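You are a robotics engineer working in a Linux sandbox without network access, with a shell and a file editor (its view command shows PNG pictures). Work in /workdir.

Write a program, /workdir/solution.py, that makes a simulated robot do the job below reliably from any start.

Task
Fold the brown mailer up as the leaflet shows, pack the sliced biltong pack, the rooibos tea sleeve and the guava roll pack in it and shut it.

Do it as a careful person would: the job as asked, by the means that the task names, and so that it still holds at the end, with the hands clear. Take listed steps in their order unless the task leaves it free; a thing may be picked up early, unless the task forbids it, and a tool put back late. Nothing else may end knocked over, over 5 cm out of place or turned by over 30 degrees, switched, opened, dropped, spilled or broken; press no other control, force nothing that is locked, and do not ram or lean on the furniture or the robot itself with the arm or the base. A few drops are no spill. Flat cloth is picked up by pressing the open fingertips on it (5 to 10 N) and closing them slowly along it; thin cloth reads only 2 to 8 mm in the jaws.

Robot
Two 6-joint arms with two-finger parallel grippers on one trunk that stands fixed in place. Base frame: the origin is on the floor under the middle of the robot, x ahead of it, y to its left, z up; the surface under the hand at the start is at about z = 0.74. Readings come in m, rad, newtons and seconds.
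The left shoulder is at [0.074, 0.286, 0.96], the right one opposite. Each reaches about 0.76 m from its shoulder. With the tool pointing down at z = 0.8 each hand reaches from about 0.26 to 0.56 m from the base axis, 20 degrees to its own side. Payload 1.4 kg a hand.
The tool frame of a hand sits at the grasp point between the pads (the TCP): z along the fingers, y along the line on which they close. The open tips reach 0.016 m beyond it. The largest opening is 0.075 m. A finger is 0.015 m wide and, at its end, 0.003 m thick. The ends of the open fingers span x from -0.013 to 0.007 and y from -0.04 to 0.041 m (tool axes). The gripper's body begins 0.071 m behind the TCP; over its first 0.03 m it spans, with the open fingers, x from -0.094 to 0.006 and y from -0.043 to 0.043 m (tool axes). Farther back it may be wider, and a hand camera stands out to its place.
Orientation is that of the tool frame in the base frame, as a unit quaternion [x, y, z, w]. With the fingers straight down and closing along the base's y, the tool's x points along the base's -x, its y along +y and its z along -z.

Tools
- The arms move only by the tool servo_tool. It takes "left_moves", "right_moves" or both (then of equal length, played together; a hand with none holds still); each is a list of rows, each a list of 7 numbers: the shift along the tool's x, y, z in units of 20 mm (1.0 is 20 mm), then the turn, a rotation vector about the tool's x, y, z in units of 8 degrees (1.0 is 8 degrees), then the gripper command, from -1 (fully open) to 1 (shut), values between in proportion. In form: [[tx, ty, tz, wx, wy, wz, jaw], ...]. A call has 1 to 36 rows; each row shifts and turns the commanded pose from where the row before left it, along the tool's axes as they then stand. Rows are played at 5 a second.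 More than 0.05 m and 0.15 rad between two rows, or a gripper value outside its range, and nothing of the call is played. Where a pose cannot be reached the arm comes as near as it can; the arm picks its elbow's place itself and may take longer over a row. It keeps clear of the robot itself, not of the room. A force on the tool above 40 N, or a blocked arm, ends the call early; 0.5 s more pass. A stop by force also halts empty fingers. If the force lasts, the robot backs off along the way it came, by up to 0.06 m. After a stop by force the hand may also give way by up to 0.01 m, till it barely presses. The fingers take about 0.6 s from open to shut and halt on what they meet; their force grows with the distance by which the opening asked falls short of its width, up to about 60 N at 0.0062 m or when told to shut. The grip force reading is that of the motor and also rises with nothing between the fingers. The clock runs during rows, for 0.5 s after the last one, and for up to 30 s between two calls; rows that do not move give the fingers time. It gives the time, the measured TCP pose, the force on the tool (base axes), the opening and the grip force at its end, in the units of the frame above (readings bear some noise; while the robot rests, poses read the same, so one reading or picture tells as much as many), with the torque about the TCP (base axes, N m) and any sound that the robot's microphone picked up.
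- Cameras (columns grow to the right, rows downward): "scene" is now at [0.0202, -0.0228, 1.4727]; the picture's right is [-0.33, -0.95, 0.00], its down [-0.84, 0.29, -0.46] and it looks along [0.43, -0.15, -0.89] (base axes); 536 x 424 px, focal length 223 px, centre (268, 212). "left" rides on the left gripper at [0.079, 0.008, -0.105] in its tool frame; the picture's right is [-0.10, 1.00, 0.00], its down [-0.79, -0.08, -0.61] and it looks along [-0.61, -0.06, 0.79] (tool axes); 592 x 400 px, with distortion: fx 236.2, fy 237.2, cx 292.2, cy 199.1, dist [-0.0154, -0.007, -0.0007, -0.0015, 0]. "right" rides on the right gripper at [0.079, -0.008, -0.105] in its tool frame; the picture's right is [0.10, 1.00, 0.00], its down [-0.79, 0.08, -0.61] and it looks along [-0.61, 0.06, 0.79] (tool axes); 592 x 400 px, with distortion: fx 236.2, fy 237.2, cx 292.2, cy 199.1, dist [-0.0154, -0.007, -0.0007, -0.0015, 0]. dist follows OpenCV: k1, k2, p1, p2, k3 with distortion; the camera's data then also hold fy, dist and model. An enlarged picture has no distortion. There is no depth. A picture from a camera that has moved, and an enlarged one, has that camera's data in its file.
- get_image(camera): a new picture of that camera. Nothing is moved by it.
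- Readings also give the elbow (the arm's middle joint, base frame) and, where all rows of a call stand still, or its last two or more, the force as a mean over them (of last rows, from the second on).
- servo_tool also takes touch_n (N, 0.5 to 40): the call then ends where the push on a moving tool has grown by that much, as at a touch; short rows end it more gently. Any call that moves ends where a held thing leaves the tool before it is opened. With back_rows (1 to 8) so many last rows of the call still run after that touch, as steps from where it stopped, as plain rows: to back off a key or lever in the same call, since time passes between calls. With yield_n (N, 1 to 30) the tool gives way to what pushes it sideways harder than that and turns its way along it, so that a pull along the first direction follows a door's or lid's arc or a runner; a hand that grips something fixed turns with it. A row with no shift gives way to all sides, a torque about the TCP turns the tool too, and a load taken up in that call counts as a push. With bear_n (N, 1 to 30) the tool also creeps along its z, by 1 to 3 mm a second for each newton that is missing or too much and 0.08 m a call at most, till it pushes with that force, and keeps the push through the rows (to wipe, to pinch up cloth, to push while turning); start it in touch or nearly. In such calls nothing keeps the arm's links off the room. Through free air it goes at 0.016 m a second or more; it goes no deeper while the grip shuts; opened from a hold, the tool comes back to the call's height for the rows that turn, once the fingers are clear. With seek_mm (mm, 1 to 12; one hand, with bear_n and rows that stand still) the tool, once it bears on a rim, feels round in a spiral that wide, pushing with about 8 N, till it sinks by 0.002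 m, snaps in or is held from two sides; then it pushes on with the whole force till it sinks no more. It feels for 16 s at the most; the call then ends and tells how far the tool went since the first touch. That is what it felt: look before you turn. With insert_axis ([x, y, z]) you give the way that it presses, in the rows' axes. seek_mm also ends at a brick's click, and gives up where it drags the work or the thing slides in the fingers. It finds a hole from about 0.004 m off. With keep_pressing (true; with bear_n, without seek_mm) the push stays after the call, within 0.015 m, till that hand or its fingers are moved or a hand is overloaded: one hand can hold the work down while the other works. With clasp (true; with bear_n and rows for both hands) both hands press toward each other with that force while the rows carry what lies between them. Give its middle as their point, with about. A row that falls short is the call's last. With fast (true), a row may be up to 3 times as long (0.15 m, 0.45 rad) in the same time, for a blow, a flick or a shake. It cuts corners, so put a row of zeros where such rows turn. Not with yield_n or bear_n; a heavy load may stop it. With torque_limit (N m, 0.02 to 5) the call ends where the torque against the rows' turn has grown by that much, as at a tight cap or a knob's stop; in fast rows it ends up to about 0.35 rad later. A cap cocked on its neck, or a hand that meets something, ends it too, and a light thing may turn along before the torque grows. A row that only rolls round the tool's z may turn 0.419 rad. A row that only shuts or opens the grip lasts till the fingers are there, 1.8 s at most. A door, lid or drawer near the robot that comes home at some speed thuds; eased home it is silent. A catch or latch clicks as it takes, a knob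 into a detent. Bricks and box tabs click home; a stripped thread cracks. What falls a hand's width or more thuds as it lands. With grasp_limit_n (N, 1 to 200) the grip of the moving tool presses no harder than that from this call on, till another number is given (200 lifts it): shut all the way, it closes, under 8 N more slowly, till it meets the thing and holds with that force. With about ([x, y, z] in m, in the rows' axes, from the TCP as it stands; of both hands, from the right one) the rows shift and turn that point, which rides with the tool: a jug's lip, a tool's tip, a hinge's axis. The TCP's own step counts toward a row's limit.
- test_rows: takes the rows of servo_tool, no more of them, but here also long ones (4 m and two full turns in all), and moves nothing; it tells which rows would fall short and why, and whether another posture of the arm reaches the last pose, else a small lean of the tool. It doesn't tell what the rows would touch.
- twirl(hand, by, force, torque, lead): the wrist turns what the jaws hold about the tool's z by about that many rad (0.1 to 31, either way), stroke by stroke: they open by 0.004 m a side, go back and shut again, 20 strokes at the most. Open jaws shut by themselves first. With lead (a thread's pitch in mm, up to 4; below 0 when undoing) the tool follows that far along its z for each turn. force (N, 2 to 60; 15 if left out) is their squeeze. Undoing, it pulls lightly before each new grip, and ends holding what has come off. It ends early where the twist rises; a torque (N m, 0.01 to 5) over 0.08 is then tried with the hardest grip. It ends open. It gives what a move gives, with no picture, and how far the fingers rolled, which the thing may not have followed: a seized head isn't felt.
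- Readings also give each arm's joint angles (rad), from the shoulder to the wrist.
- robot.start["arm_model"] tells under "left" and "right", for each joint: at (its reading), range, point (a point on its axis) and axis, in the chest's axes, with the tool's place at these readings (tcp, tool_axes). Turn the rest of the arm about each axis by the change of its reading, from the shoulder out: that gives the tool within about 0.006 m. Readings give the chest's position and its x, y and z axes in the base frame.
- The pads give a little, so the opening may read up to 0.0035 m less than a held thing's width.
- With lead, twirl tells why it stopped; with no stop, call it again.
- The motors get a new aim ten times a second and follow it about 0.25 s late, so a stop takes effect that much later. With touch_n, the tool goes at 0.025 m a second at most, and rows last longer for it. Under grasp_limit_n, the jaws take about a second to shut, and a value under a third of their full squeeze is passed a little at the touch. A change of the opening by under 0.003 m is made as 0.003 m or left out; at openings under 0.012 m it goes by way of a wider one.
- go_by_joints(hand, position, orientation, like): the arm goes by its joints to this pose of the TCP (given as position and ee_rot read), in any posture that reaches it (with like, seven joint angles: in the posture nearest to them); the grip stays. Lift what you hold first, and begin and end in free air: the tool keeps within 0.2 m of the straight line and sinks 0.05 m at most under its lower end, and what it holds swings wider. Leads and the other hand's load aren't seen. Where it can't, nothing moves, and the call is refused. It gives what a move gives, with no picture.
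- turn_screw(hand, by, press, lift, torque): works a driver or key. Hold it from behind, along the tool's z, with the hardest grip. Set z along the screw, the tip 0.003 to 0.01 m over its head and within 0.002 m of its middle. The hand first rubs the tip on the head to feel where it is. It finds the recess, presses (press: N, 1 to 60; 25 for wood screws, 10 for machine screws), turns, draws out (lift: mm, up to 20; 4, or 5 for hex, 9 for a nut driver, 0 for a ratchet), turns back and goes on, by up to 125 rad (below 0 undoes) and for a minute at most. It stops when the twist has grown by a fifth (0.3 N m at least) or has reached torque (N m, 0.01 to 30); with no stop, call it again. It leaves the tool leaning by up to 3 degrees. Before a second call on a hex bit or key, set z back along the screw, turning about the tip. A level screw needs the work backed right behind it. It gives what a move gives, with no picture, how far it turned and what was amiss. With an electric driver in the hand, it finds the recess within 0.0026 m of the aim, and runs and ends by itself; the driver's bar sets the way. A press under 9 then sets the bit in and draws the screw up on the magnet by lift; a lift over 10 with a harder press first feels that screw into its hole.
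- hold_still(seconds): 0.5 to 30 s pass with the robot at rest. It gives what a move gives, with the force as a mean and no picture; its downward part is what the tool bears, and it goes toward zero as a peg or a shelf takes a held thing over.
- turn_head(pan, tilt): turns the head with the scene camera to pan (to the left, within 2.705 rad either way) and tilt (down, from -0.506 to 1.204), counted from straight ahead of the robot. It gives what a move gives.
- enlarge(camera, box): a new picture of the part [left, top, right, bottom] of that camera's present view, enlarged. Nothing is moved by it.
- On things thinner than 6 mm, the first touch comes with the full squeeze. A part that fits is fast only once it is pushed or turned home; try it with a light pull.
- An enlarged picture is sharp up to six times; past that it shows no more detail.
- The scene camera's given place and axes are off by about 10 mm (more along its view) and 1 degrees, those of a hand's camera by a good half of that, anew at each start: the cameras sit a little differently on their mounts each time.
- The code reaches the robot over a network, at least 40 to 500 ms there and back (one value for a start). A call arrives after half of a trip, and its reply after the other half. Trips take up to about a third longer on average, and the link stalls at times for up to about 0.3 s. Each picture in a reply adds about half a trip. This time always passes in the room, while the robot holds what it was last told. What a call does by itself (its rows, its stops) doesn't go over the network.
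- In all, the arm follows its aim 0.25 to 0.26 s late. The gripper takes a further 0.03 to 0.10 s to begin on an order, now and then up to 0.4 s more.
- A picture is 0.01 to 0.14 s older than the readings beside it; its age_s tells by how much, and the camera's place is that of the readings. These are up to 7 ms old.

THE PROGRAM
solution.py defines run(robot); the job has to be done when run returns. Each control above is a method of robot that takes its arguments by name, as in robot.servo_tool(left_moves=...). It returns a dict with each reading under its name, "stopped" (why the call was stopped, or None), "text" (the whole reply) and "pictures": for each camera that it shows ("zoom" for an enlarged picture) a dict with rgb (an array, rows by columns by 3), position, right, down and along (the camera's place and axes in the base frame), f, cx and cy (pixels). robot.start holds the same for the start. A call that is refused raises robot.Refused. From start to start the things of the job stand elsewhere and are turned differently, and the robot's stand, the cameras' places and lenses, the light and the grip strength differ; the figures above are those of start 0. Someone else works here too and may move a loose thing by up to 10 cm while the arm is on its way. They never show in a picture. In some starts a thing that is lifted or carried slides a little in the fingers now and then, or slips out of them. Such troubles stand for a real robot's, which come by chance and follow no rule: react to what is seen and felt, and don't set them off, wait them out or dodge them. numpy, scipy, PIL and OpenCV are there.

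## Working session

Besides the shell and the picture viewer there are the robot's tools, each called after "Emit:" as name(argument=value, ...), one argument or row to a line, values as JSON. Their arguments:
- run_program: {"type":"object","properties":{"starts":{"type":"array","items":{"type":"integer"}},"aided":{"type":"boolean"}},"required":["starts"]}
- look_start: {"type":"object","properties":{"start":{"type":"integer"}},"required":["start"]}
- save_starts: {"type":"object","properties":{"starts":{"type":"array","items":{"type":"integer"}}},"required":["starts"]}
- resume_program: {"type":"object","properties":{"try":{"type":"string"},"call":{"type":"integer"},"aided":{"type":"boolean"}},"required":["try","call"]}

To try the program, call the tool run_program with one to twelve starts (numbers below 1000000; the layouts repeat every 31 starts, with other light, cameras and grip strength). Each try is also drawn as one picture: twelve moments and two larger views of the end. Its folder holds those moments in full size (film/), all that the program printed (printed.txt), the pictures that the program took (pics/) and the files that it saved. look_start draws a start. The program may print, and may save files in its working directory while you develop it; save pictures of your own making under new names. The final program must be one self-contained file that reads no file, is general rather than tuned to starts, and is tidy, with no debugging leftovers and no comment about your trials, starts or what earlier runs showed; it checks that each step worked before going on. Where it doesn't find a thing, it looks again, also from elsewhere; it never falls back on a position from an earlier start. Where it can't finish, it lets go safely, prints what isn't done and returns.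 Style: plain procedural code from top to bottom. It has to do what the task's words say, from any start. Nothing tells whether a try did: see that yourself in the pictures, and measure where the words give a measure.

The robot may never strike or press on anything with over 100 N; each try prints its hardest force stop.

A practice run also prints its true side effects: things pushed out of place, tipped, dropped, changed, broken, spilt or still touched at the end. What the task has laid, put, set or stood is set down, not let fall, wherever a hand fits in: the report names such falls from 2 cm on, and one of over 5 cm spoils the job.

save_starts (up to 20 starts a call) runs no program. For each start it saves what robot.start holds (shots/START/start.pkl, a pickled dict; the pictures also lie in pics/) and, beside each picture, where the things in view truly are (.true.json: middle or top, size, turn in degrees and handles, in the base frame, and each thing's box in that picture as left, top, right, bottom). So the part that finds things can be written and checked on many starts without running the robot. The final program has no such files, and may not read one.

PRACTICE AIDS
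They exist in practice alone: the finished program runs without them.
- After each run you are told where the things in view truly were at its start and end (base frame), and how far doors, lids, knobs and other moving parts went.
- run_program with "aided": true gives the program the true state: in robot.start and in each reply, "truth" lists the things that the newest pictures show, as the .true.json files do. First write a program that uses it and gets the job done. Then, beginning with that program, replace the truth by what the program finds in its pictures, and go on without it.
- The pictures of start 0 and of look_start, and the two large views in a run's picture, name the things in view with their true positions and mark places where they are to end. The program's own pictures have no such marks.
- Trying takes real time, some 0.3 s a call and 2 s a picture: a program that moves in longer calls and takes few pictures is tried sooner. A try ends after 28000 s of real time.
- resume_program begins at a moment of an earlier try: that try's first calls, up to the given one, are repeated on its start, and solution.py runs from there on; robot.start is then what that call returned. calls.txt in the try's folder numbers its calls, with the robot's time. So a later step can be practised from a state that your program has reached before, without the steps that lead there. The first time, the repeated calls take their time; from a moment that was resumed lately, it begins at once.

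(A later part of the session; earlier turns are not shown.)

```bash
cd /workdir && ls && wc -l src/*.py && cat dev/b.sh && cat dev/full.py && cat /tmp/u.py
```

```text
__pycache__
dev
pics
runs
shots
solution.py
src
start0
  243 src/a_base.py
  167 src/b_motion.py
  266 src/c_vision.py
  106 src/cc_find.py
  197 src/d_setup.py
  147 src/dd_aside.py
  467 src/e_fold.py
   87 src/f_pack.py
  166 src/g_lid.py
   57 src/h_run.py
 1903 total
#!/bin/bash
# b.sh [-s RUN:CALL]... files... : build solution.py from src + harness + files; states are picked by their clock
cd /workdir; cat $(LC_ALL=C ls src/[a-y]*_*.py) dev/harness.py > solution.py; echo "STATES={}" >> solution.py
while [ "$1" = "-s" ]; do R=${2%:*}; N=${2#*:}; shift 2
  t=$(grep -a "== checkpoint $N " runs/$R/log.txt | sed 's/.*t=//' | tail -1)
  echo "STATES[$t]='$(base64 -w0 runs/$R/state$(printf %03d $N).pkl)'" >> solution.py
done
cat "$@" >> solution.py
python -m py_compile solution.py
STRICT = 0
def run(robot):
    begin(robot); job.setdefault('held', None); job.setdefault('spots', {})
    try:
        for i in range(job.get('stage', 0), len(STEPS)):
            STEPS[i][1](); job['stage'] = i + 1; checkpoint(STEPS[i][1].__name__)
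            if STEPS[i][1].__name__ == globals().get('UNTIL'): break
        else: print('ALL DONE')
    except GiveUp as e: print('GIVE UP', e); T('gave up'); stand_down()
    T('end'); PK()
def run(robot):
    begin(robot)
    if job['stage'] == 4:
        start_front_wall()
        start = the_box()['front'] + 6
        held = holding('left', -25, 42, (0, -2, -14))
        move({'left': [eased(here('left'), up=10), eased(held, up=10), held]}, 100)
        move({'right': [behind_front(angle, 0, min(4.3, (angle - start) / 10)) for angle in np.linspace(start, 125, 8)]}, 60); T('stage 2', HANDS)
        move({'right': [behind_front(angle) for angle in (125, 105, 85)] + [eased(behind_front(65, 10), up=25)]}, 120); T('front', HANDS)
        expect({'front': 62}, 7); look('right')
        print(crease_front_wall()); T('end', HANDS)
    else:
        hand = 'right'; job['clicks'] = 0
        start = raise_side(hand)
        one_by_one({hand: [round_side(hand, 90, bend) for bend in (70, 90, 110, 130, 145, 158)] + [at_box((SIDE[hand] * 92, 18, 21), (0, 38), 24)]}, 60)
        back_off(hand)
        fold_sides()
```

```bash
cd /workdir && cat src/a_base.py src/b_motion.py
```

```text
"""Fold the brown mailer, pack three things into it and shut it.

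Lengths are in mm and angles in degrees.  The room's frame is the robot's base
frame with z = 0 on the table.  The box's frame lies under the middle of its
floor: X to its right, Y toward its lid, Z up.
"""
import re

import cv2
import numpy as np
from scipy.ndimage import map_coordinates
from scipy.spatial import cKDTree
from scipy.spatial.transform import Rotation

HANDS = ('left', 'right')
SIDE = {'left': -1, 'right': 1}
OTHER = {'left': 'right', 'right': 'left'}
TABLE_HEIGHT = 740.0
job = {}


class GiveUp(Exception):
    """A step could not be done."""


# ---------------------------------------------------------------- geometry

def vec(*values):
    return np.array(values, float)


def unit(v):
    return np.asarray(v, float) / np.linalg.norm(v)


def sin(angle):
    return np.sin(np.radians(angle))


def cos(angle):
    return np.cos(np.radians(angle))


def wrap(angle, period=360.0):
    return (angle + period / 2) % period - period / 2


def turn(x, y, z):
    """Rotation matrix of a rotation vector."""
    return cv2.Rodrigues(np.radians(vec(x, y, z)))[0]


def turn_of(matrix):
    """Rotation vector of a rotation matrix."""
    return Rotation.from_matrix(matrix).as_rotvec(degrees=True)


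def pose(point=(0, 0, 0), axes=np.eye(3)):
    result = np.eye(4)
    result[:3, :3], result[:3, 3] = axes, point
    return result


def apply(frame, points):
    return np.asarray(points, float) @ frame[:3, :3].T + frame[:3, 3]


def nudged(frame, change):
    """A frame shifted and turned about its own origin, both in the room's axes."""
    return pose(frame[:3, 3] + change[:3], turn(*change[3:]) @ frame[:3, :3])


def change_of(old, new):
    return np.r_[new[:3, 3] - old[:3, 3], turn_of(new[:3, :3] @ old[:3, :3].T)]


def room_point(point):
    """A point of the base frame, in metres, as a point of the room's frame."""
    return vec(*point) * 1000 - vec(0, 0, TABLE_HEIGHT)


# ---------------------------------------------------------------- the arms

FLIP = np.diag([-1.0, 1.0, -1.0])
WRIST_TO_TCP = vec(44, 0, 166.3)
UPPER_ARM, FOREARM, FOREARM_BEND, WRIST = 264.0, 252.24, 13.761, 74.0
JOINT_LOW = vec(-147, -87, 32, -87.9, -87.9, -117.9)
JOINT_HIGH = vec(147, 117, 175, 87.9, 87.9, 117.9)


def shoulder(hand):
    return vec(60, -300 * SIDE[hand], 220)


def forward(hand, q):
    """Pose of the TCP at these joint angles."""
    forearm = q[1] + q[2] - 90
    wrist = forearm + q[3]
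    out = 20 + UPPER_ARM * sin(q[1]) + FOREARM * cos(forearm - FOREARM_BEND) + WRIST * cos(wrist)
    up = UPPER_ARM * cos(q[1]) - FOREARM * sin(forearm - FOREARM_BEND) - WRIST * sin(wrist)
    swing = turn(0, 0, q[0])
    axes = swing @ turn(0, wrist - 90, 0) @ turn(q[4], 0, 0) @ turn(0, 0, q[5]) @ FLIP
    return pose(shoulder(hand) + swing @ vec(out, 0, up) + axes @ WRIST_TO_TCP, axes)


def inverse(hand, frame):
    """Joint angles for a pose of the TCP, and the room left to the nearest limit."""
    centre = apply(frame, -WRIST_TO_TCP) - shoulder(hand)
    swing = np.degrees(np.arctan2(centre[1], centre[0]))
    m = turn(0, 0, -swing) @ frame[:3, :3] @ FLIP
    wrist = np.degrees(np.arctan2(m[0, 2], m[2, 2])) + 90
    out = np.hypot(*centre[:2]) - 20 - WRIST * cos(wrist)
    up = centre[2] + WRIST * sin(wrist)
    slack = UPPER_ARM + FOREARM - 4 - np.hypot(out, up)
    span = np.clip(np.hypot(out, up), 30, UPPER_ARM + FOREARM - 4)
    upper = np.degrees(np.arctan2(out, up) - np.arccos(
        (span ** 2 + UPPER_ARM ** 2 - FOREARM ** 2) / (2 * span * UPPER_ARM)))
    bend = np.degrees(np.arccos((span ** 2 - UPPER_ARM ** 2 - FOREARM ** 2) / (2 * UPPER_ARM * FOREARM)))
    forearm = upper + bend - 90 + FOREARM_BEND
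    q = vec(swing, upper, forearm - upper + 90, wrap(wrist - forearm),
            np.degrees(np.arcsin(np.clip(-m[1, 2], -1, 1))), np.degrees(np.arctan2(m[1, 0], m[1, 1])))
    return q, min((q - JOINT_LOW).min(), (JOINT_HIGH - q).min(), slack / 2)


def jacobian(hand, q):
    """Shift (mm) and turn (degrees) of the TCP for one degree of each joint."""
    here = forward(hand, q)
    return np.array([change_of(here, forward(hand, q + 0.01 * e)) * 100 for e in np.eye(6)]).T


# ---------------------------------------------------------------- the blank

THICK = 2.8


def mirrored(half):
    return half + [(-x, y) for x, y in half[::-1]]


def blank_panels():
    """Each panel's parent, a point of its crease, the crease's axis and its outline on the flat blank."""
    panels = {
        'floor': (None, None, None, mirrored([(103.2, -61.5), (103.2, 61.5)])),
        'front': ('floor', (0, -61.5), (-1, 0), mirrored(
            [(0, -122.5), (5, -123.5), (9.5, -128), (11, -133), (100.4, -133), (100.4, -61.5)])),
        'back': ('floor', (0, 61.5), (1, 0), mirrored([(100.4, 61.5), (100.4, 134.4)])),
        'lid': ('back', (0, 134.4), (1, 0), mirrored([(92, 134.4), (92, 253.7)])),
        'flap': ('lid', (0, 253.7), (1, 0), mirrored(
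            [(87, 253.7), (87, 300), (85.5, 308), (81, 314.5), (74.5, 319), (67, 320.4)]))}
    ear = [(100, 65), (154, 65), (157, 68), (157, 116.5), (132.5, 129.5), (100, 132)]
    for hand, s in SIDE.items():
        for name, parent, crease, outline in (
                ('outer', 'floor', 103.2, [(103.2, -62.7), (176.3, -62.7), (176.3, 62.7), (103.2, 62.7)]),
                ('top', hand + ' outer', 176.3, [(176.3, -58.5), (183.2, -58.5), (183.2, 58.5), (176.3, 58.5)]),
                ('inner', hand + ' top', 183.2, [(183.2, -58.5), (253.6, -55.5), (253.6, 55.5), (183.2, 58.5)]),
                ('front ear', 'front', 100, [(x, -y) for x, y in ear]),
                ('back ear', 'back', 100, ear),
                ('wing', 'lid', 92, [(92, 137.5), (103, 139.5), (117, 145.5), (131, 155.5), (144, 169.5),
                                     (155.6, 187.5), (155.6, 224), (92, 246)])):
            panels[f'{hand} {name}'] = (parent, (s * crease, 0), (0, -s), [(s * x, y) for x, y in outline])
    return panels


PANELS = blank_panels()
CREASES = list(PANELS)[1:]
BOX_KEYS = ['x', 'y', 'yaw'] + CREASES
SLOTS = [[(s * 94.3, t * 19.5), (s * 99, t * 19.5), (s * 99, t * 45), (s * 94.3, t * 45)]
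         for s in (-1, 1) for t in (-1, 1)]


def box_frame(box):
    return pose((box['x'], box['y'], 0), turn(0, 0, box['yaw']))


def panel_frames(box):
    """For each panel, the frame that carries points of the flat blank's middle plane into the room."""
    frames = {'floor': box_frame(box) @ pose((0, 0, THICK / 2))}
    for name in CREASES:
        parent, point, axis, _ = PANELS[name]
        point, axes = vec(*point, 0), turn(*vec(*axis, 0) * box[name])
        frames[name] = frames[parent] @ pose(point - axes @ point, axes)
    return frames


def outlines(box):
    """The corners of each panel in the room."""
    return [apply(frame, [(x, y, 0) for x, y in PANELS[name][3]]) for name, frame in panel_frames(box).items()]


# ---------------------------------------------------------------- what is believed
# One Kalman filter holds the arms' and cameras' errors, the box's place and its creases' angles.
# An arm has six joint offsets, a shift, its camera's shift and turn, and a gain for sag.

PART = {'left': slice(0, 16), 'right': slice(16, 32), 'scene': slice(32, 38), 'box': slice(38, 57)}
MIDDLE_POSTURE = vec(0, 35, 105, 30, 0, 0)


def first_belief():
    arm = [2.5] * 6 + [12] * 3 + [5] * 3 + [0.6] * 3 + [0.4]
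    job['mean'] = np.zeros(57)
    job['mean'][[15, 31]] = -0.6
    job['spread'] = np.diag(vec(*arm, *arm, 8, 8, 12, 1, 1, 1, 300, 300, 180, *[0.05] * 16) ** 2)


def the_box():
    return dict(zip(BOX_KEYS, job['mean'][PART['box']]))


def expect(changes, doubt):
    """Set what is believed of the box after it was handled, and how doubtful that is."""
    for key, value in changes.items():
        i = PART['box'].start + BOX_KEYS.index(key)
        job['mean'][i] = value
        job['spread'][i, :] = job['spread'][:, i] = 0
        job['spread'][i, i] = doubt ** 2


def may_have_slid(shift, angle):
    i = PART['box'].start
    job['spread'][i:i + 3, i:i + 3] += np.diag(vec(shift, shift, angle) ** 2)


def arm_errors(hand, mean=None):
    """An arm's joint offsets, joint gains and shift."""
    errors = (job['mean'] if mean is None else mean)[PART[hand]]
    middle = MIDDLE_POSTURE + vec(40 * SIDE[hand], 0, 0, 0, 0, 0)
    gains = vec(1, 1, 1, 1, 1, 0) * np.radians(errors[15])
    shift = errors[6:9] + (forward(hand, middle) - forward(hand, middle + errors[:6]))[:3, 3]
    return errors[:6] - gains * middle, 1 + gains, shift


def true_pose(hand, q, mean=None):
    """Where the TCP truly is when the joints read q."""
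    offsets, gains, shift = arm_errors(hand, mean)
    return pose(shift) @ forward(hand, q * gains + offsets)


def joints_for(hand, frame):
    """The joint readings at which the TCP truly has this pose, and the room left to the nearest limit."""
    offsets, gains, shift = arm_errors(hand)
    q, room = inverse(hand, pose(-shift) @ frame)
    q = (q - offsets) / gains
    return q, min(room, (q - JOINT_LOW).min(), (JOINT_HIGH - q).min())


# ---------------------------------------------------------------- moving

STIFFNESS = vec(80, 80, 80, 13, 10, 10)
FRICTION = vec(0.15, 0.65, 0.45, 0.35, 0.35, 0.3)
NO_PUSH = np.zeros(6)


def call(name, **arguments):
    reply = getattr(job['robot'], name)(**arguments)
    if 'left_position' in reply:
        job['reply'] = reply
    return reply


def read_pose(hand):
    reply = job['reply']
    return pose(room_point(reply[hand + '_position']), Rotation.from_quat(reply[hand + '_ee_rot']).as_matrix())


def read_joints(hand):
    return inverse(hand, read_pose(hand))[0]


def read_width(hand):
    return job['reply'][hand + '_width'] * 1000


def hand_pose(hand):
    return true_pose(hand, read_joints(hand))


def take_over(hand, frame=None):
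    """Go on from where the arm now is, or from a pose that it is about to be sent to."""
    frame = read_pose(hand) if frame is None else frame
    q = inverse(hand, frame)[0]
    width = job[hand]['width'] if hand in job else read_width(hand)
    job[hand] = {'sent': frame, 'q': q, 'aim': q, 'drag': np.zeros(6), 'width': width, 'push': NO_PUSH}


def send_outright(hand):
    """Give an arm its pose as a whole: rows count from the robot's own aim, which a stop leaves unknown."""
    frame = job[hand]['sent']
    try:
        stopped = call('go_by_joints', hand=hand, position=((frame[:3, 3] + (0, 0, TABLE_HEIGHT)) / 1000).tolist(),
                       orientation=Rotation.from_matrix(frame[:3, :3]).as_quat().tolist(),
                       like=job['reply'][hand + '_joint angles'])['stopped']
    except job['robot'].Refused as refusal:
        D('  refused', refusal)
        stopped = True
    if stopped:
        D('  outright stopped', stopped)
        take_over(hand)
    else:
        job['astray'].discard(hand)


def stretches(hand, way, by_joints):
    """The stretches of a way, each as (start, end) with a pose or joint angles, an opening and a push."""
    arm = job[hand]
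    places = [(arm['q'] if by_joints else true_pose(hand, arm['q']), arm['width'], arm['push'])]
    for frame, width, push in way:
        places.append((joints_for(hand, frame)[0] if by_joints else frame, width, push))
    return list(zip(places, places[1:]))


def between(hand, start, end, part):
    """Joint readings, opening and push part way along a stretch."""
    if start[0].ndim == 1:
        q = start[0] + (end[0] - start[0]) * part
    else:
        q = joints_for(hand, nudged(start[0], change_of(start[0], end[0]) * part))[0]
    q = np.clip(q, JOINT_LOW + 1, JOINT_HIGH - 1)
    return q, start[1] + (end[1] - start[1]) * part, start[2] + (end[2] - start[2]) * part


def rows_needed(hand, start, end, speed):
    frames = [forward(hand, between(hand, start, end, part)[0]) for part in (0, 0.25, 0.5, 0.75, 1)]
    changes = np.array([change_of(a, b) for a, b in zip(frames, frames[1:])])
    length = max(np.linalg.norm(changes[:, :3], axis=1).sum() + 2 * np.linalg.norm(end[2] - start[2]),
                 2.5 * np.linalg.norm(changes[:, 3:], axis=1).sum())
    touching = end[2].any() and not start[2].any()
    return max(1, int(np.ceil(length * 5 / (min(speed, 40) if touching else speed))))


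def next_state(hand, arm, q, width, push):
    """The pose to send so that the soft, sticky joints come to q and push with that force (N) and moment (N m)."""
    aim = q.copy()
    if push.any():
        slopes = jacobian(hand, q)
        aim += np.degrees((np.degrees(slopes[:3].T @ push[:3] / 1000) + slopes[3:].T @ push[3:]) / STIFFNESS)
    drag = np.clip(arm['drag'] + (aim - arm['aim']) / 0.1, -1, 1)
    sent = forward(hand, np.clip(aim + FRICTION * drag, JOINT_LOW, JOINT_HIGH))
    return {'sent': sent, 'q': q, 'aim': aim, 'drag': drag, 'width': width, 'push': push}


def move(ways, speed=100, by_joints=False, again=True, **options):
    """Take each hand through its list of (pose, opening, push), all hands in step, at about speed mm/s.

    Tells whether they got through; after a stop by force the rest is tried once more, slowly.
    """
    for hand in sorted(job['astray']):
        send_outright(hand)
    count = max(map(len, ways.values()))
    ways = {hand: way + way[-1:] * (count - len(way)) for hand, way in ways.items()}
    parts = {hand: stretches(hand, way, by_joints) for hand, way in ways.items()}
    states, heading_for = [{hand: job[hand] for hand in ways}], [0]
    for i in range(count):
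        n = max(rows_needed(hand, *parts[hand][i], speed) for hand in ways)
        for k in range(n):
            last = states[-1]
            state = {hand: next_state(hand, last[hand], *between(hand, *parts[hand][i], (k + 1) / n)) for hand in ways}
            changes = {hand: change_of(last[hand]['sent'], state[hand]['sent']) for hand in ways}
            size = max(max(np.linalg.norm(c[:3]) / 48, np.linalg.norm(c[3:]) / 8.3) for c in changes.values())
            pieces = max(1, int(np.ceil(size / (3 if speed > 110 else 1))))
            states += [{hand: {**state[hand], 'sent': nudged(last[hand]['sent'], changes[hand] * (j + 1) / pieces)}
                        for hand in ways} for j in range(pieces)]
            heading_for += [i] * pieces
    for first in range(0, len(states) - 1, 36):
        if not play(states[first:first + 37], {**options, 'fast': True} if speed > 110 else options):
            stopped = job['reply']['stopped'] or ''
            row = re.search(r'in row (\d+)', stopped)
            slid_off = 'left the tool' in stopped and not job['held']
            if not (row and (again or slid_off)):
                return False
            rest = heading_for[min(first + int(row.group(1)), len(states) - 1)]
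            return move({hand: way[rest:] for hand, way in ways.items()}, min(speed / 2, 60), by_joints, False, **options)
    return True


def play(states, options):
    """Send the rows that lead through these states of the arms; tells whether all of them were played."""
    rows = {hand + '_moves': [] for hand in states[0]}
    for old, new in zip(states, states[1:]):
        for hand in new:
            change, back = change_of(old[hand]['sent'], new[hand]['sent']), old[hand]['sent'][:3, :3].T
            jaw = np.clip(1 - 2 * new[hand]['width'] / 75, -1, 1)
            rows[hand + '_moves'].append(np.r_[back @ change[:3] / 20, back @ change[3:] / 8, jaw].tolist())
    reply = call('servo_tool', **rows, **options)
    job['clicks'] += reply['text'].count('click')
    job.update(states[-1])
    if reply['stopped']:
        job['astray'] = set(HANDS)
        for hand in states[0]:
            take_over(hand)
        return False
    shortfalls = re.findall(r'(left|right) hand out of reach\D*(\d+).*?short by ([\d.]+) m', reply['text'])
    for hand, row, short in shortfalls:
        old, new = states[int(row) - 1], states[int(row)]
        change = change_of(old[hand]['sent'], new[hand]['sent'])
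        part = max(0, 1 - 1000 * float(short) / max(np.linalg.norm(change[:3]), 1))
        job.update({other: new[other] for other in new if other not in [entry[0] for entry in shortfalls]})
        job[hand] = {**new[hand], 'sent': nudged(old[hand]['sent'], change * part)}
        job['astray'].add(hand)
    return not shortfalls


def aim(point, lean, camera, width=0.0, finger=0, push=(0, 0, 0), frame=np.eye(4)):
    """A waypoint that puts the fingertips at a point of some frame.

    The fingers lean from straight down by the vector lean (degrees, toward x and y), and the camera's side
    of the hand faces the bearing camera.  With finger 1 or -1, the point is for that finger's pad.
    """
    axes = turn(lean[1], -lean[0], 0) @ turn(0, 0, camera + 180) @ FLIP
    tool = pose(point, axes) @ pose((0, -finger * width / 2, -16))
    return frame @ tool, float(width), np.r_[frame[:3, :3] @ vec(*push), 0, 0, 0]
```

```bash
cd /workdir && cat src/e_fold.py
```

```text
# ---------------------------------------------------------------- poses at the box

def shaped(angles):
    """The panels' frames in the box's frame, with some creases at other angles than they now are."""
    return panel_frames({**the_box(), 'x': 0, 'y': 0, 'yaw': 0, **angles})


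def at_box(point, lean=(0, 0), width=0.0, finger=0, push=(0, 0, 0), camera=270):
    """A waypoint in the box's frame.  With the usual camera bearing, finger is -1 on the right and 1 on the left."""
    return aim(point, lean, camera, width, finger, push, box_frame(the_box()))


def twisting(waypoint, moment, shear=(0, 0, 0)):
    """A waypoint that also pushes with a moment about the box's X and a force in the box's axes."""
    axes = box_frame(the_box())[:3, :3]
    return waypoint[0], waypoint[1], waypoint[2] + np.r_[axes @ vec(*shear), axes[:, 0] * moment]


def outward(hand):
    return 90 - 90 * SIDE[hand]


def inward(hand):
    return 90 + 90 * SIDE[hand]


def reaching(y):
    """How far a hand leans forward to reach so far back on the blank."""
    return np.interp(the_box()['x'] + y, (405, 495, 560), (0, 14, 32))


def holding(hand, x, y, push):
    """Shut fingers pressing the card down."""
    return at_box((x, y, THICK), (-22 * SIDE[hand], np.interp(the_box()['x'] + y, (440, 500, 560), (2, 8, 22))), push=push)


def settle(hand, waypoint):
    """Go to a waypoint and, if the hand comes to rest off it, aim beyond it; gives what was aimed at."""
    aimed = waypoint
    move({hand: [aimed]}, 100)
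    for _ in range(2):
        miss = change_of(hand_pose(hand), waypoint[0])
        if not 3 < np.linalg.norm(miss[:3]) < 15:
            break
        D('   settle', miss)
        aimed = (nudged(aimed[0], 0.7 * miss),) + aimed[1:]
        move({hand: [aimed]}, 100)
    return aimed


def holds_card(hand, layers=1):
    return abs(read_width(hand) - layers * THICK + 0.3) < 1.4


def pinch(hand, ready):
    move({hand: [eased(settle(hand, ready), width=0)]}, 100, grasp_limit_n=200); T('pinched', [hand])
    return holds_card(hand)


def grip(hand, pose_now, depth=55):
    """Come along the fingers to the pose that pose_now gives and shut them hard on the card."""
    def attempt():
        ready = pose_now()
        go_to({hand: eased(ready, depth)}, 100)
        move({hand: [eased(ready, depth)]}, 100)
        if pinch(hand, ready):
            return True
        let_go(hand, depth=depth)
        look(hand)
    insist(attempt, f'the {hand} hand could not grip the mailer')


def still_holding(hand):
    if not holds_card(hand):
        raise GiveUp(f'the mailer has slipped from the {hand} hand')


def let_go(hand, width=36, depth=55):
    move({hand: [eased(here(hand), width=width)] * 2 + [eased(here(hand), depth, width=width)]}, 100)


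# ---------------------------------------------------------------- starting the creases

def pad_on_edge(hand, crease, panel, point, angle, gap, push):
    """The pad of the open hand's outer finger at the end of a panel; the push is along the panel, off it and down."""
    s = SIDE[hand]
    frame = shaped({crease: angle})[panel]
    tip = apply(frame, (s * (point[0] + gap), point[1], -THICK / 2))
    force = -s * push[0] * frame[:3, 0] + push[1] * frame[:3, 2] - vec(0, 0, push[2])
    return at_box(tip, (-9 * s, reaching(point[1])), 45, -s, force)


def lift_edge(hand, crease, panel, point, resists, press, top):
    """Raise a flat panel by the friction of a pad pressed against its end; tells whether the pad kept its hold."""
    s, other = SIDE[hand], OTHER[hand]

    def pad(angle, gap, *push):
        return pad_on_edge(hand, crease, panel, point, angle, gap, push or (0, 0, 0))
    held = holding(other, -45 * s, point[1], (s * press / 2, 0, -12))
    go_to({other: held, hand: pad(0, 8)}, 90)
    move({other: [eased(held, up=8), eased(held, up=2), held],
          hand: [eased(pad(0, 9), up=12), eased(pad(0, 9), up=5), pad(0, 9, 0, 0, 6)]}, 100)
    T('down', [hand])
    felt_top(hand, 0, -s); felt_top(other, THICK)
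    move({hand: [pad(0, -3, press, 0, 7.5), pad(0, -3, press + 1, 0, 5), pad(0, -3, press, 0, 0)]}, 20)
    T('pressed', [hand])
    move({hand: [pad(angle, -3, press, resists * min(1, angle / 10), 0) for angle in np.linspace(0, top, 7)[1:]]}, 35)
    T('lifted', [hand])
    held_on = s * miss_at_box(hand)[0] > -8
    move({hand: [pad(top, 0), pad(0.8 * top, 18)]}, 80)
    return held_on


def miss_at_box(hand):
    """How far a hand is from where it was sent, in the box's axes."""
    return (hand_pose(hand) - here(hand)[0])[:3, 3] @ box_frame(the_box())[:3, :3]


def felt_top(hand, height, finger=0):
    """Update the belief from a fingertip that rests on something of known height."""
    def tip(mean):
        return apply(true_pose(hand, read_joints(hand), mean), (0, finger * read_width(hand) / 2, 16))[2]
    mean, spread = job['mean'], job['spread']
    slopes = np.array([(tip(mean + 0.01 * e) - tip(mean)) * 100 for e in np.eye(len(mean))])
    D('   felt', hand, round(tip(mean) - height, 1), 'sd', round(np.sqrt(slopes @ spread @ slopes), 1))
    spread = spread + np.diag(np.isin(np.arange(len(mean)), PART[hand].start + 8) * 2.0 ** 2)
    gain = spread @ slopes / (slopes @ spread @ slopes + 1)
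    job['mean'] = mean + gain * (height - tip(mean))
    job['spread'] = spread - np.outer(gain, slopes @ spread)


def behind_edge(hand, panel, point, angles, gap=0.0, force=0.0):
    """Shut fingertips under the end of a raised panel or, once that is steep, against its outer face."""
    s = SIDE[hand]
    frame = shaped(angles)[panel]
    slope = 90 + np.degrees(np.arctan2(-frame[0, 0], s * frame[2, 0]))
    steep = max(slope, 55)
    tip = (apply(frame, (s * point[0], point[1], -THICK / 2))
           - np.interp(slope, (15, 90), (9, 15)) * vec(s * cos(steep), 0, sin(steep))
           + (3 + gap) * vec(s * sin(steep), 0, -cos(steep)))
    tip[2] = max(tip[2], 2.5)
    lean = np.interp(slope, (20, 90, 170), (32, 20, 10))
    forward_lean = max(reaching(point[1]), np.interp(slope, (20, 60), (0, 22)) if the_box()['back'] > 45 else 0)
    return at_box(tip, (-s * lean, forward_lean), push=force * (frame[:3, 2] - vec(s * max(0, cos(slope)), 0, 0)))


def crease_back_ear(hand):
    """Lay a back ear over onto its wall, so that it stands up when let go; tells whether it does."""
    ear = hand + ' back ear'

    def behind(angle, gap=0.0, force=0.0):
        return behind_edge(hand, ear, (157, 90), {ear: angle}, gap, force)
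    if the_box()[ear] > 30:
        go_to({hand: eased(behind(the_box()[ear], 12), 15)}, 80)
    elif lift_edge(hand, ear, ear, (157, 90), 1.5, 4.6, 60):
        T('let go')
        expect({ear: 17}, 7)
        look(hand)
    else:
        look(hand)
        return False
    start = the_box()[ear]
    ready = behind(start, 12)
    move({hand: [eased(ready, 15), eased(ready, 5)]}, 100)
    move({hand: [ready] + [behind(angle, 0, min(2, (angle - start) / 10)) for angle in np.linspace(start, 178, 10)]
          + [behind(178, 0, 3)]}, 70)
    move({hand: [behind(angle) for angle in (165, 135, 105)] + [eased(behind(85, 10), up=25)]}, 150); T(ear)
    expect({ear: 90}, 8)
    look(hand, instead=[{ear: 15}, {ear: 50}])
    return the_box()[ear] > 72


def start_side(hand):
    """Bend a side's end up a little, so that a finger gets under it later; tells whether that has worked."""
    lifted = lift_edge(hand, hand + ' top', hand + ' inner', (253.6, 0), 1.9, 5.5, 60); T('side')
    if lifted:
        expect({hand + ' top': 12}, 5)
        expect({hand + ' inner': 3}, 2)
    look(hand)
    return lifted


def start_creases():
    for hand in HANDS:
        insist(lambda: crease_back_ear(hand), f'the {hand} back ear could not be folded')
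    for hand in HANDS[::-1]:
        insist(lambda: start_side(hand), f'the {hand} side could not be lifted')


# ---------------------------------------------------------------- the front wall

def on_back_ear(hand, angle, slant, width=0.0, moment=0.0, down=0.0):
    """A firm grip on a back ear with the wall at some angle; the fingers lean by that angle less the slant."""
    lean = angle - slant
    spot = apply(shaped({'back': angle})['back'], (SIDE[hand] * 100, 61.5 + 38, 29))
    frame, width, push = at_box(spot + 12 * vec(0, sin(lean), -cos(lean)), (0, lean), width, push=(0, 0, -down))
    push[3:] = box_frame(the_box())[:3, 0] * (moment + down * (spot[1] - 61.5) / 1000)
    return frame, width, push


def turn_back_wall(hand, slant, end, down=(0, 0)):
    start = the_box()['back']
    move({hand: [on_back_ear(hand, start + (end - start) * part, slant, 0, min(0.3, part), np.interp(part, (0, 1), down))
                 for part in np.linspace(0, 1, 6)[1:]]}, 60); T('turned', HANDS); SH(-70)
    still_holding(hand)
    expect({'back': end}, 2)


def behind_front(angle, gap=0.0, force=0.0):
    """The right hand's shut fingertips under the front wall's edge or, once that is steep, against its outer face."""
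    frame = shaped({'front': angle})['front']
    steep = max(angle, 58)
    tip = (apply(frame, (25, -133, -THICK / 2)) - np.interp(angle, (15, 90, 130), (11, 15, 12)) * vec(0, -cos(steep), sin(steep))
           + (3 + gap) * vec(0, -sin(steep), -cos(steep)))
    return at_box(tip, (-22, np.interp(angle, (30, 90, 170), (30, 10, 0))), camera=outward('right'),
                  push=force * (frame[:3, 2] + vec(0, max(0, cos(angle)), 0)))


def tip_blank():
    """Bend the back wall a little, so that the lid's weight lifts the blank's front edge, and move the blank back."""
    held = at_box((0, 25, THICK), (-20, 25), push=(0, 0, -14))
    go_to({'right': held}, 100)
    move({'right': [eased(held, up=15), eased(held, up=2), held]}, 100)
    slant = the_box()['back'] - 8
    grip('left', lambda: on_back_ear('left', the_box()['back'], slant, 36))
    turn_back_wall('left', slant, 46)
    move({'left': [on_back_ear('left', 20, slant)] * 2, 'right': [held, eased(held, 60)]}, 80); T('back', HANDS)
    expect({**free_place(455, 30), 'back': 20}, 3)
    move({'left': [on_back_ear('left', 20, slant)]}, 80); T('carried', ['left']); SH(-20)
    still_holding('left')
    let_go('left'); T('rest'); SH(-20)


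def start_front_wall():
    """With one hand under the front edge, press the floor down with the other; tells whether the wall has risen."""
    def under(y, force=0.0):
        return at_box((25, y, 11), (-22, np.interp(y, (-140, -116), (22, 32))), camera=outward('right'), push=(0, force, 0))
    tip_blank()
    held = holding('left', -25, -15, (0, -2, -14))
    go_to({'right': under(-140), 'left': held}, 90)
    move({'right': [eased(under(-140), up=15), under(-140), under(-116)]}, 100); T('under', ['right']); SH(-20)
    move({'left': [eased(holding('left', -25, -10, (0, 0, 0)), up=32), eased(held, up=2), held],
          'right': [under(-116), under(-116, 2), under(-116, 3)]}, 60); T('held', HANDS); SH(-20)
    move({'right': [behind_front(angle, 0, 4) for angle in np.linspace(35, 85, 5)]
          + [behind_front(60), behind_front(35, 5)]}, 70); T('stage 1', HANDS); SH(-20)
    expect({'front': 34, 'back': 13}, 5)
    may_have_slid(8, 2)
    look(instead=[{'front': 0}])
    if the_box()['front'] < 20:
        stand_back()
    return the_box()['front'] >= 20


def crease_front_wall():
    """Press the front wall down over the floor and keep it there a while; tells whether it stands up when let go."""
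    start = the_box()['front'] + 6
    held = holding('left', -25, 42, (0, -2, -14))
    move({'left': [eased(here('left'), up=10), eased(held, up=10), held]}, 100)
    if start > 50:
        move({'right': [eased(behind_front(start, 12), up=25), behind_front(start, 12)]}, 100)
    move({'right': [behind_front(angle, 0, min(4.3, (angle - start) / 10)) for angle in np.linspace(start, 134, 8)]}, 60); T('stage 2', HANDS)
    for pushes in (((137, 6, -7), (141, 8, -13), (146, 7.5, -19)), ((153, 5, -20),)):
        move({'right': [twisting(behind_front(angle), 0, (0, ahead, up)) for angle, ahead, up in pushes]}, 40); T('pressed', HANDS)
        call('hold_still', seconds=30)
    move({'right': [behind_front(angle) for angle in (150, 130, 105)] + [eased(behind_front(80, 10), up=25)]}, 120); T('front'); SH(-20)
    expect({'front': 96}, 7)
    expect({hand + ' front ear': -45 for hand in HANDS}, 10)
    look('right', instead=[{'front': angle, 'left front ear': 0, 'right front ear': 0} for angle in (35, 60)])
    return the_box()['front'] > 78


def raise_front_wall():
    insist(start_front_wall, 'the front wall could not be lifted')
    insist(crease_front_wall, 'the front wall does not stay up')


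def on_front_wall(hand, angle, width=0.0, down=0.0):
    """A firm grip on the front wall."""
    s = SIDE[hand]
    return at_box((s * 45, -61.5 - 34 * cos(angle), 34 * sin(angle)), (-32 * s, 90 - angle), width,
                  push=(0, 0, -down), camera=outward(hand))


def round_front_ear(hand, angle, gap=0.0, force=0.0):
    """The open hand's far finger on the outer face of a front ear."""
    s, ear = SIDE[hand], hand + ' front ear'
    frame = shaped({ear: angle})[ear]
    tip = apply(frame, (s * 142, -85, -THICK / 2 - gap - np.interp(angle, (0, 90, 170), (8, 4, 0))))
    return at_box(tip, (-32 * s, 0), 70, s, force * frame[:3, 2], inward(hand))


def take_front_wall(hand):
    grip(hand, lambda: on_front_wall(hand, the_box()['front'], 36), 60)
    move({hand: [on_front_wall(hand, 91, down=12)]}, 60)
    expect({'front': 90}, 2)


def crease_front_ear(hand):
    """While the other hand holds the front wall, swing its ear round; tells whether the two were pinched together."""
    s, ear = SIDE[hand], hand + ' front ear'
    start = the_box()[ear]
    ready = round_front_ear(hand, start, 18)
    go_to({hand: ready}, 100)
    move({hand: [eased(ready, up=70), ready]}, 100)
    move({hand: [round_front_ear(hand, angle, 0, 1.7) for angle in np.linspace(start, 165, 10)]}, 70); T('swept', HANDS); SH(-90, 50)
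    move({hand: [at_box((s * 59, y, 25), (-32 * s, 0), width, camera=inward(hand))
                 for y, width in ((-66, 36), (-58, 14), (-58, 0), (-58, 0), (-58, 0))]}, 70, grasp_limit_n=200); T('nipped', HANDS); SH(-90, 50)
    folded = 1.6 * THICK < read_width(hand) < 4.5 * THICK
    move({hand: [round_front_ear(hand, angle, 4) for angle in (165, 145, 125, 100, 75)]
          + [eased(round_front_ear(hand, 70, 8), up=70)]}, 120); T(ear)
    expect(*(({ear: 94}, 6) if folded else ({ear: -45}, 20)))
    look(hand)
    return folded


def fold_front_ears():
    """Crease both front ears, then draw the box toward the robot; the left hand is left holding the front wall."""
    take_front_wall('right')
    move({'left': [eased(here('left'), 90)]}, 150)
    insist(lambda: crease_front_ear('left'), 'the left front ear could not be folded')
    take_front_wall('left')
    let_go('right', depth=70)
    look()
    insist(lambda: crease_front_ear('right'), 'the right front ear could not be folded')
    expect(free_place(350, 0), 3)
    move({'right': [own_side('right', 380, 230, 130)]}, 250, by_joints=True)
    move({'left': [on_front_wall('left', 91), on_front_wall('left', 91), on_front_wall('left', 91, down=8)]}, 100); T('carried')
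    still_holding('left')
    look('right')


# ---------------------------------------------------------------- the back wall and the sides

def raise_back_wall():
    """Turn the back wall upright hand over hand by its ears; the left hand is left holding it and the box."""
    start = the_box()['back']
    grip('right', lambda: on_back_ear('right', the_box()['back'], start, 36))
    turn_back_wall('right', start, 49, (0, 6))
    let_go('left', depth=70); T('left off')
    look('left')
    grip('left', lambda: on_back_ear('left', the_box()['back'], 53, 36))
    let_go('right')
    turn_back_wall('left', 53, 90, (6, 3))
    job['place'] = {'x': 395, 'y': 0, 'yaw': -90}
    expect(job['place'], 3)
    move({'right': [own_side('right', 330, 230, 130)]}, 250, by_joints=True)
    move({'left': [on_back_ear('left', 90, 53, 0, 0.2)] * 2 + [on_back_ear('left', 90, 53, 0, 0.3, 12)]}, 80); T('carried')
    still_holding('left')
    expect({'lid': -5}, 4)
    look('right')


def side_angles(hand, outer, top, inner):
    return {hand + ' outer': outer, hand + ' top': top, hand + ' inner': inner}


def on_side(hand, outer, bend, width=0.0, force=0.0, gap=0.0):
    """The leading finger on the outer face of a side's inner wall, with the side raised and its end bent over."""
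    s = SIDE[hand]
    frame = shaped(side_angles(hand, outer, bend * 0.65, bend * 0.35))[hand + ' inner']
    tip = apply(frame, (s * 228, -4, -THICK / 2 - gap - np.interp(outer + bend, (70, 100, 180), (7, 4, 0))))
    lean = np.interp(outer + bend, (70, 110), (30, 40))
    return aim((0, 0, 0), (0, 22), 270, width, s, force * turn(0, -s * lean, 0) @ frame[:3, 2],
               box_frame(the_box()) @ pose(tip, turn(0, s * lean, 0)))


def round_side(hand, outer, bend):
    """The leading finger on a side's inner wall, and the other one pressing its outer wall upright."""
    s = SIDE[hand]
    frame = shaped(side_angles(hand, 90, bend * 0.65, bend * 0.35))[hand + ' inner']
    tip = apply(frame, (s * np.interp(bend, (70, 110), (238, 230)), -4, -THICK / 2))
    lean = np.interp(bend, (70, 90, 130, 155), (40, 32, 12, 0))
    hinge, tilt = vec(s * 103.2, 0, 0), turn(0, s * (90 - outer), 0)
    waypoint = aim((0, 0, 0), (0, 22), 270, min(74, (103 - s * tip[0]) / cos(lean)), s,
                   frame=box_frame(the_box()) @ pose(hinge, tilt) @ pose(tip - hinge, turn(0, s * lean, 0)))
    return twisting(waypoint, 0, tilt @ vec(-s * np.interp(bend, (110, 150), (2.2, 0.8)), 0, -3.2))


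def astride(hand, height, width, down=0):
    """One finger on either face of a rolled side; low down, the palm bears on the side's top."""
    return at_box((SIDE[hand] * 99.7, 18, height), (0, 41), width, push=(0, 0, -down))


def raise_side(hand):
    """Get behind a side, wherever it has come to rest, and raise its outer wall; gives how far its end is bent."""
    outer, top, inner = (the_box()[key] for key in side_angles(hand, 0, 0, 0))

    def behind(angle, gap=0.0, force=0.0):
        return behind_edge(hand, hand + ' inner', (253.6 - 3 * force, 0),
                           side_angles(hand, angle, top + 14 * force, inner + 8 * force), gap, force)
    if top + inner > 65:
        bend = max(70, top + inner - 20)
        way = [eased(round_side(hand, outer - 6, bend), 30, width=75), eased(round_side(hand, outer - 6, bend), width=75)]
        way += [round_side(hand, angle, bend) for angle in np.linspace(outer, 90, 4)[1:]]
    else:
        if outer < 25:
            bend = 42
            way = [behind(outer, 12), behind(outer), behind(outer + 1, 0, 0.6)]
            way += [behind(angle, 0, 1.2) for angle in (6, 14, 22) if angle > outer + 2]
        else:
            bend = top + inner
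            way = [on_side(hand, outer, bend, np.interp(outer, (22, 78), (0, 74)), gap=12)]
        way += [on_side(hand, angle, bend, width, force) for angle, width, force in
                ((36, 24, 1.3), (50, 50, 1.3), (64, 74, 1.3), (78, 74, 1.3), (90, 74, 2)) if angle > outer]
    go_to({hand: eased(way[0], 15)}, 100 if outer < 25 else 150)
    move({hand: [eased(way[0], 15), eased(way[0], 5)]}, 100)
    move({hand: way}, 70); T('raised', [hand])
    return bend


def seat_side(hand):
    """Squeeze a rolled side together and work its tabs into the floor; tells whether they have clicked home."""
    move({hand: [astride(hand, 21, 0)] * 7}, 60, grasp_limit_n=50); T('squeezed', [hand])
    for _ in range(3 if holds_card(hand, 3.1) else 0):
        move({hand: [astride(hand, 21, 14)] * 4}, 60)
        move({hand: [astride(hand, 21, 0)] * 7}, 60, grasp_limit_n=14)
        move({hand: [astride(hand, 12, 0, 8), astride(hand, 12, 0, 20), astride(hand, 12, 0, 20)]}, 30); T('slid', [hand])
        if job['clicks'] < 2:
            move({hand: [astride(hand, 12, 13, 20)] * 4}, 30); T('loose', [hand])
        if job['clicks'] > 1:
            break
    return job['clicks'] > 0


def roll(hand):
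    """Roll a side over its ears and lock it; tells whether that has worked, and then the hand goes on holding it."""
    job['clicks'] = 0
    start = raise_side(hand)
    way = [round_side(hand, 90, bend) for bend in (70, 90, 110, 130, 145, 158) if bend > start]
    down = move({hand: way + [at_box((SIDE[hand] * 92, 18, 21), (0, 38), 24)]}, 60, again=False); T('rolled', HANDS)
    if down and miss_at_box(hand)[2] < 12 and seat_side(hand):
        move({hand: [astride(hand, 14, 0, 8)]}, 60)
        expect(side_angles(hand, 90, 85, 95), 1)
        return True
    back_off(hand)
    return False


def back_off(hand):
    """Let a side spring back, the hand following it out, and see where it has come to rest."""
    way = [eased(round_side(hand, outer, bend), 15, width=75) for outer, bend in ((90, 130), (80, 90), (50, 75))]
    move({hand: [eased(here(hand), width=60)] * 2 + way + [eased(way[-1], 50), at_box((SIDE[hand] * 250, -20, 150), width=75)]}, 80); T('backed off')
    expect(side_angles(hand, 50, 48, 48), 8)
    look(hand, instead=[side_angles(hand, *angles) for angles in
                        ((0, 12, 3), (12, 25, 12), (30, 30, 15), (45, 25, 15), (88, 80, 90))])


def fold_sides():
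    """Roll and lock both sides, and press their tops level."""
    insist(lambda: roll('right'), 'the right side could not be locked')
    let_go('left'); T('left off', HANDS)
    expect({'lid': -3}, 4)
    look('left')
    insist(lambda: roll('left'), 'the left side could not be locked')
    move({hand: [astride(hand, 19, 0), astride(hand, 19, 24), astride(hand, 19, 24)] for hand in HANDS}, 60)

    def on_top(hand, height, width=0, down=0):
        return at_box((SIDE[hand] * 97.5, -12, height), (0, 20), width, push=(0, 0, -down))
    move({hand: [on_top(hand, 95, 24), on_top(hand, 92), on_top(hand, 92), on_top(hand, 78), on_top(hand, 76, 0, 17)]
          for hand in HANDS}, 80, grasp_limit_n=200); T('tops', HANDS)
    move({hand: [on_top(hand, 78), on_top(hand, 110), at_box((SIDE[hand] * 270, -40, 130))] for hand in HANDS}, 100); T('free', HANDS)
    expect({name: 90 for name in CREASES if name not in ('lid', 'flap', 'left wing', 'right wing')}, 0.5)
    look(*HANDS, instead=[side_angles(hand, 50, 48, 48) for hand in HANDS])
    if min(the_box()[hand + ' outer'] for hand in HANDS) < 80:
        raise GiveUp('a side has sprung open')
```

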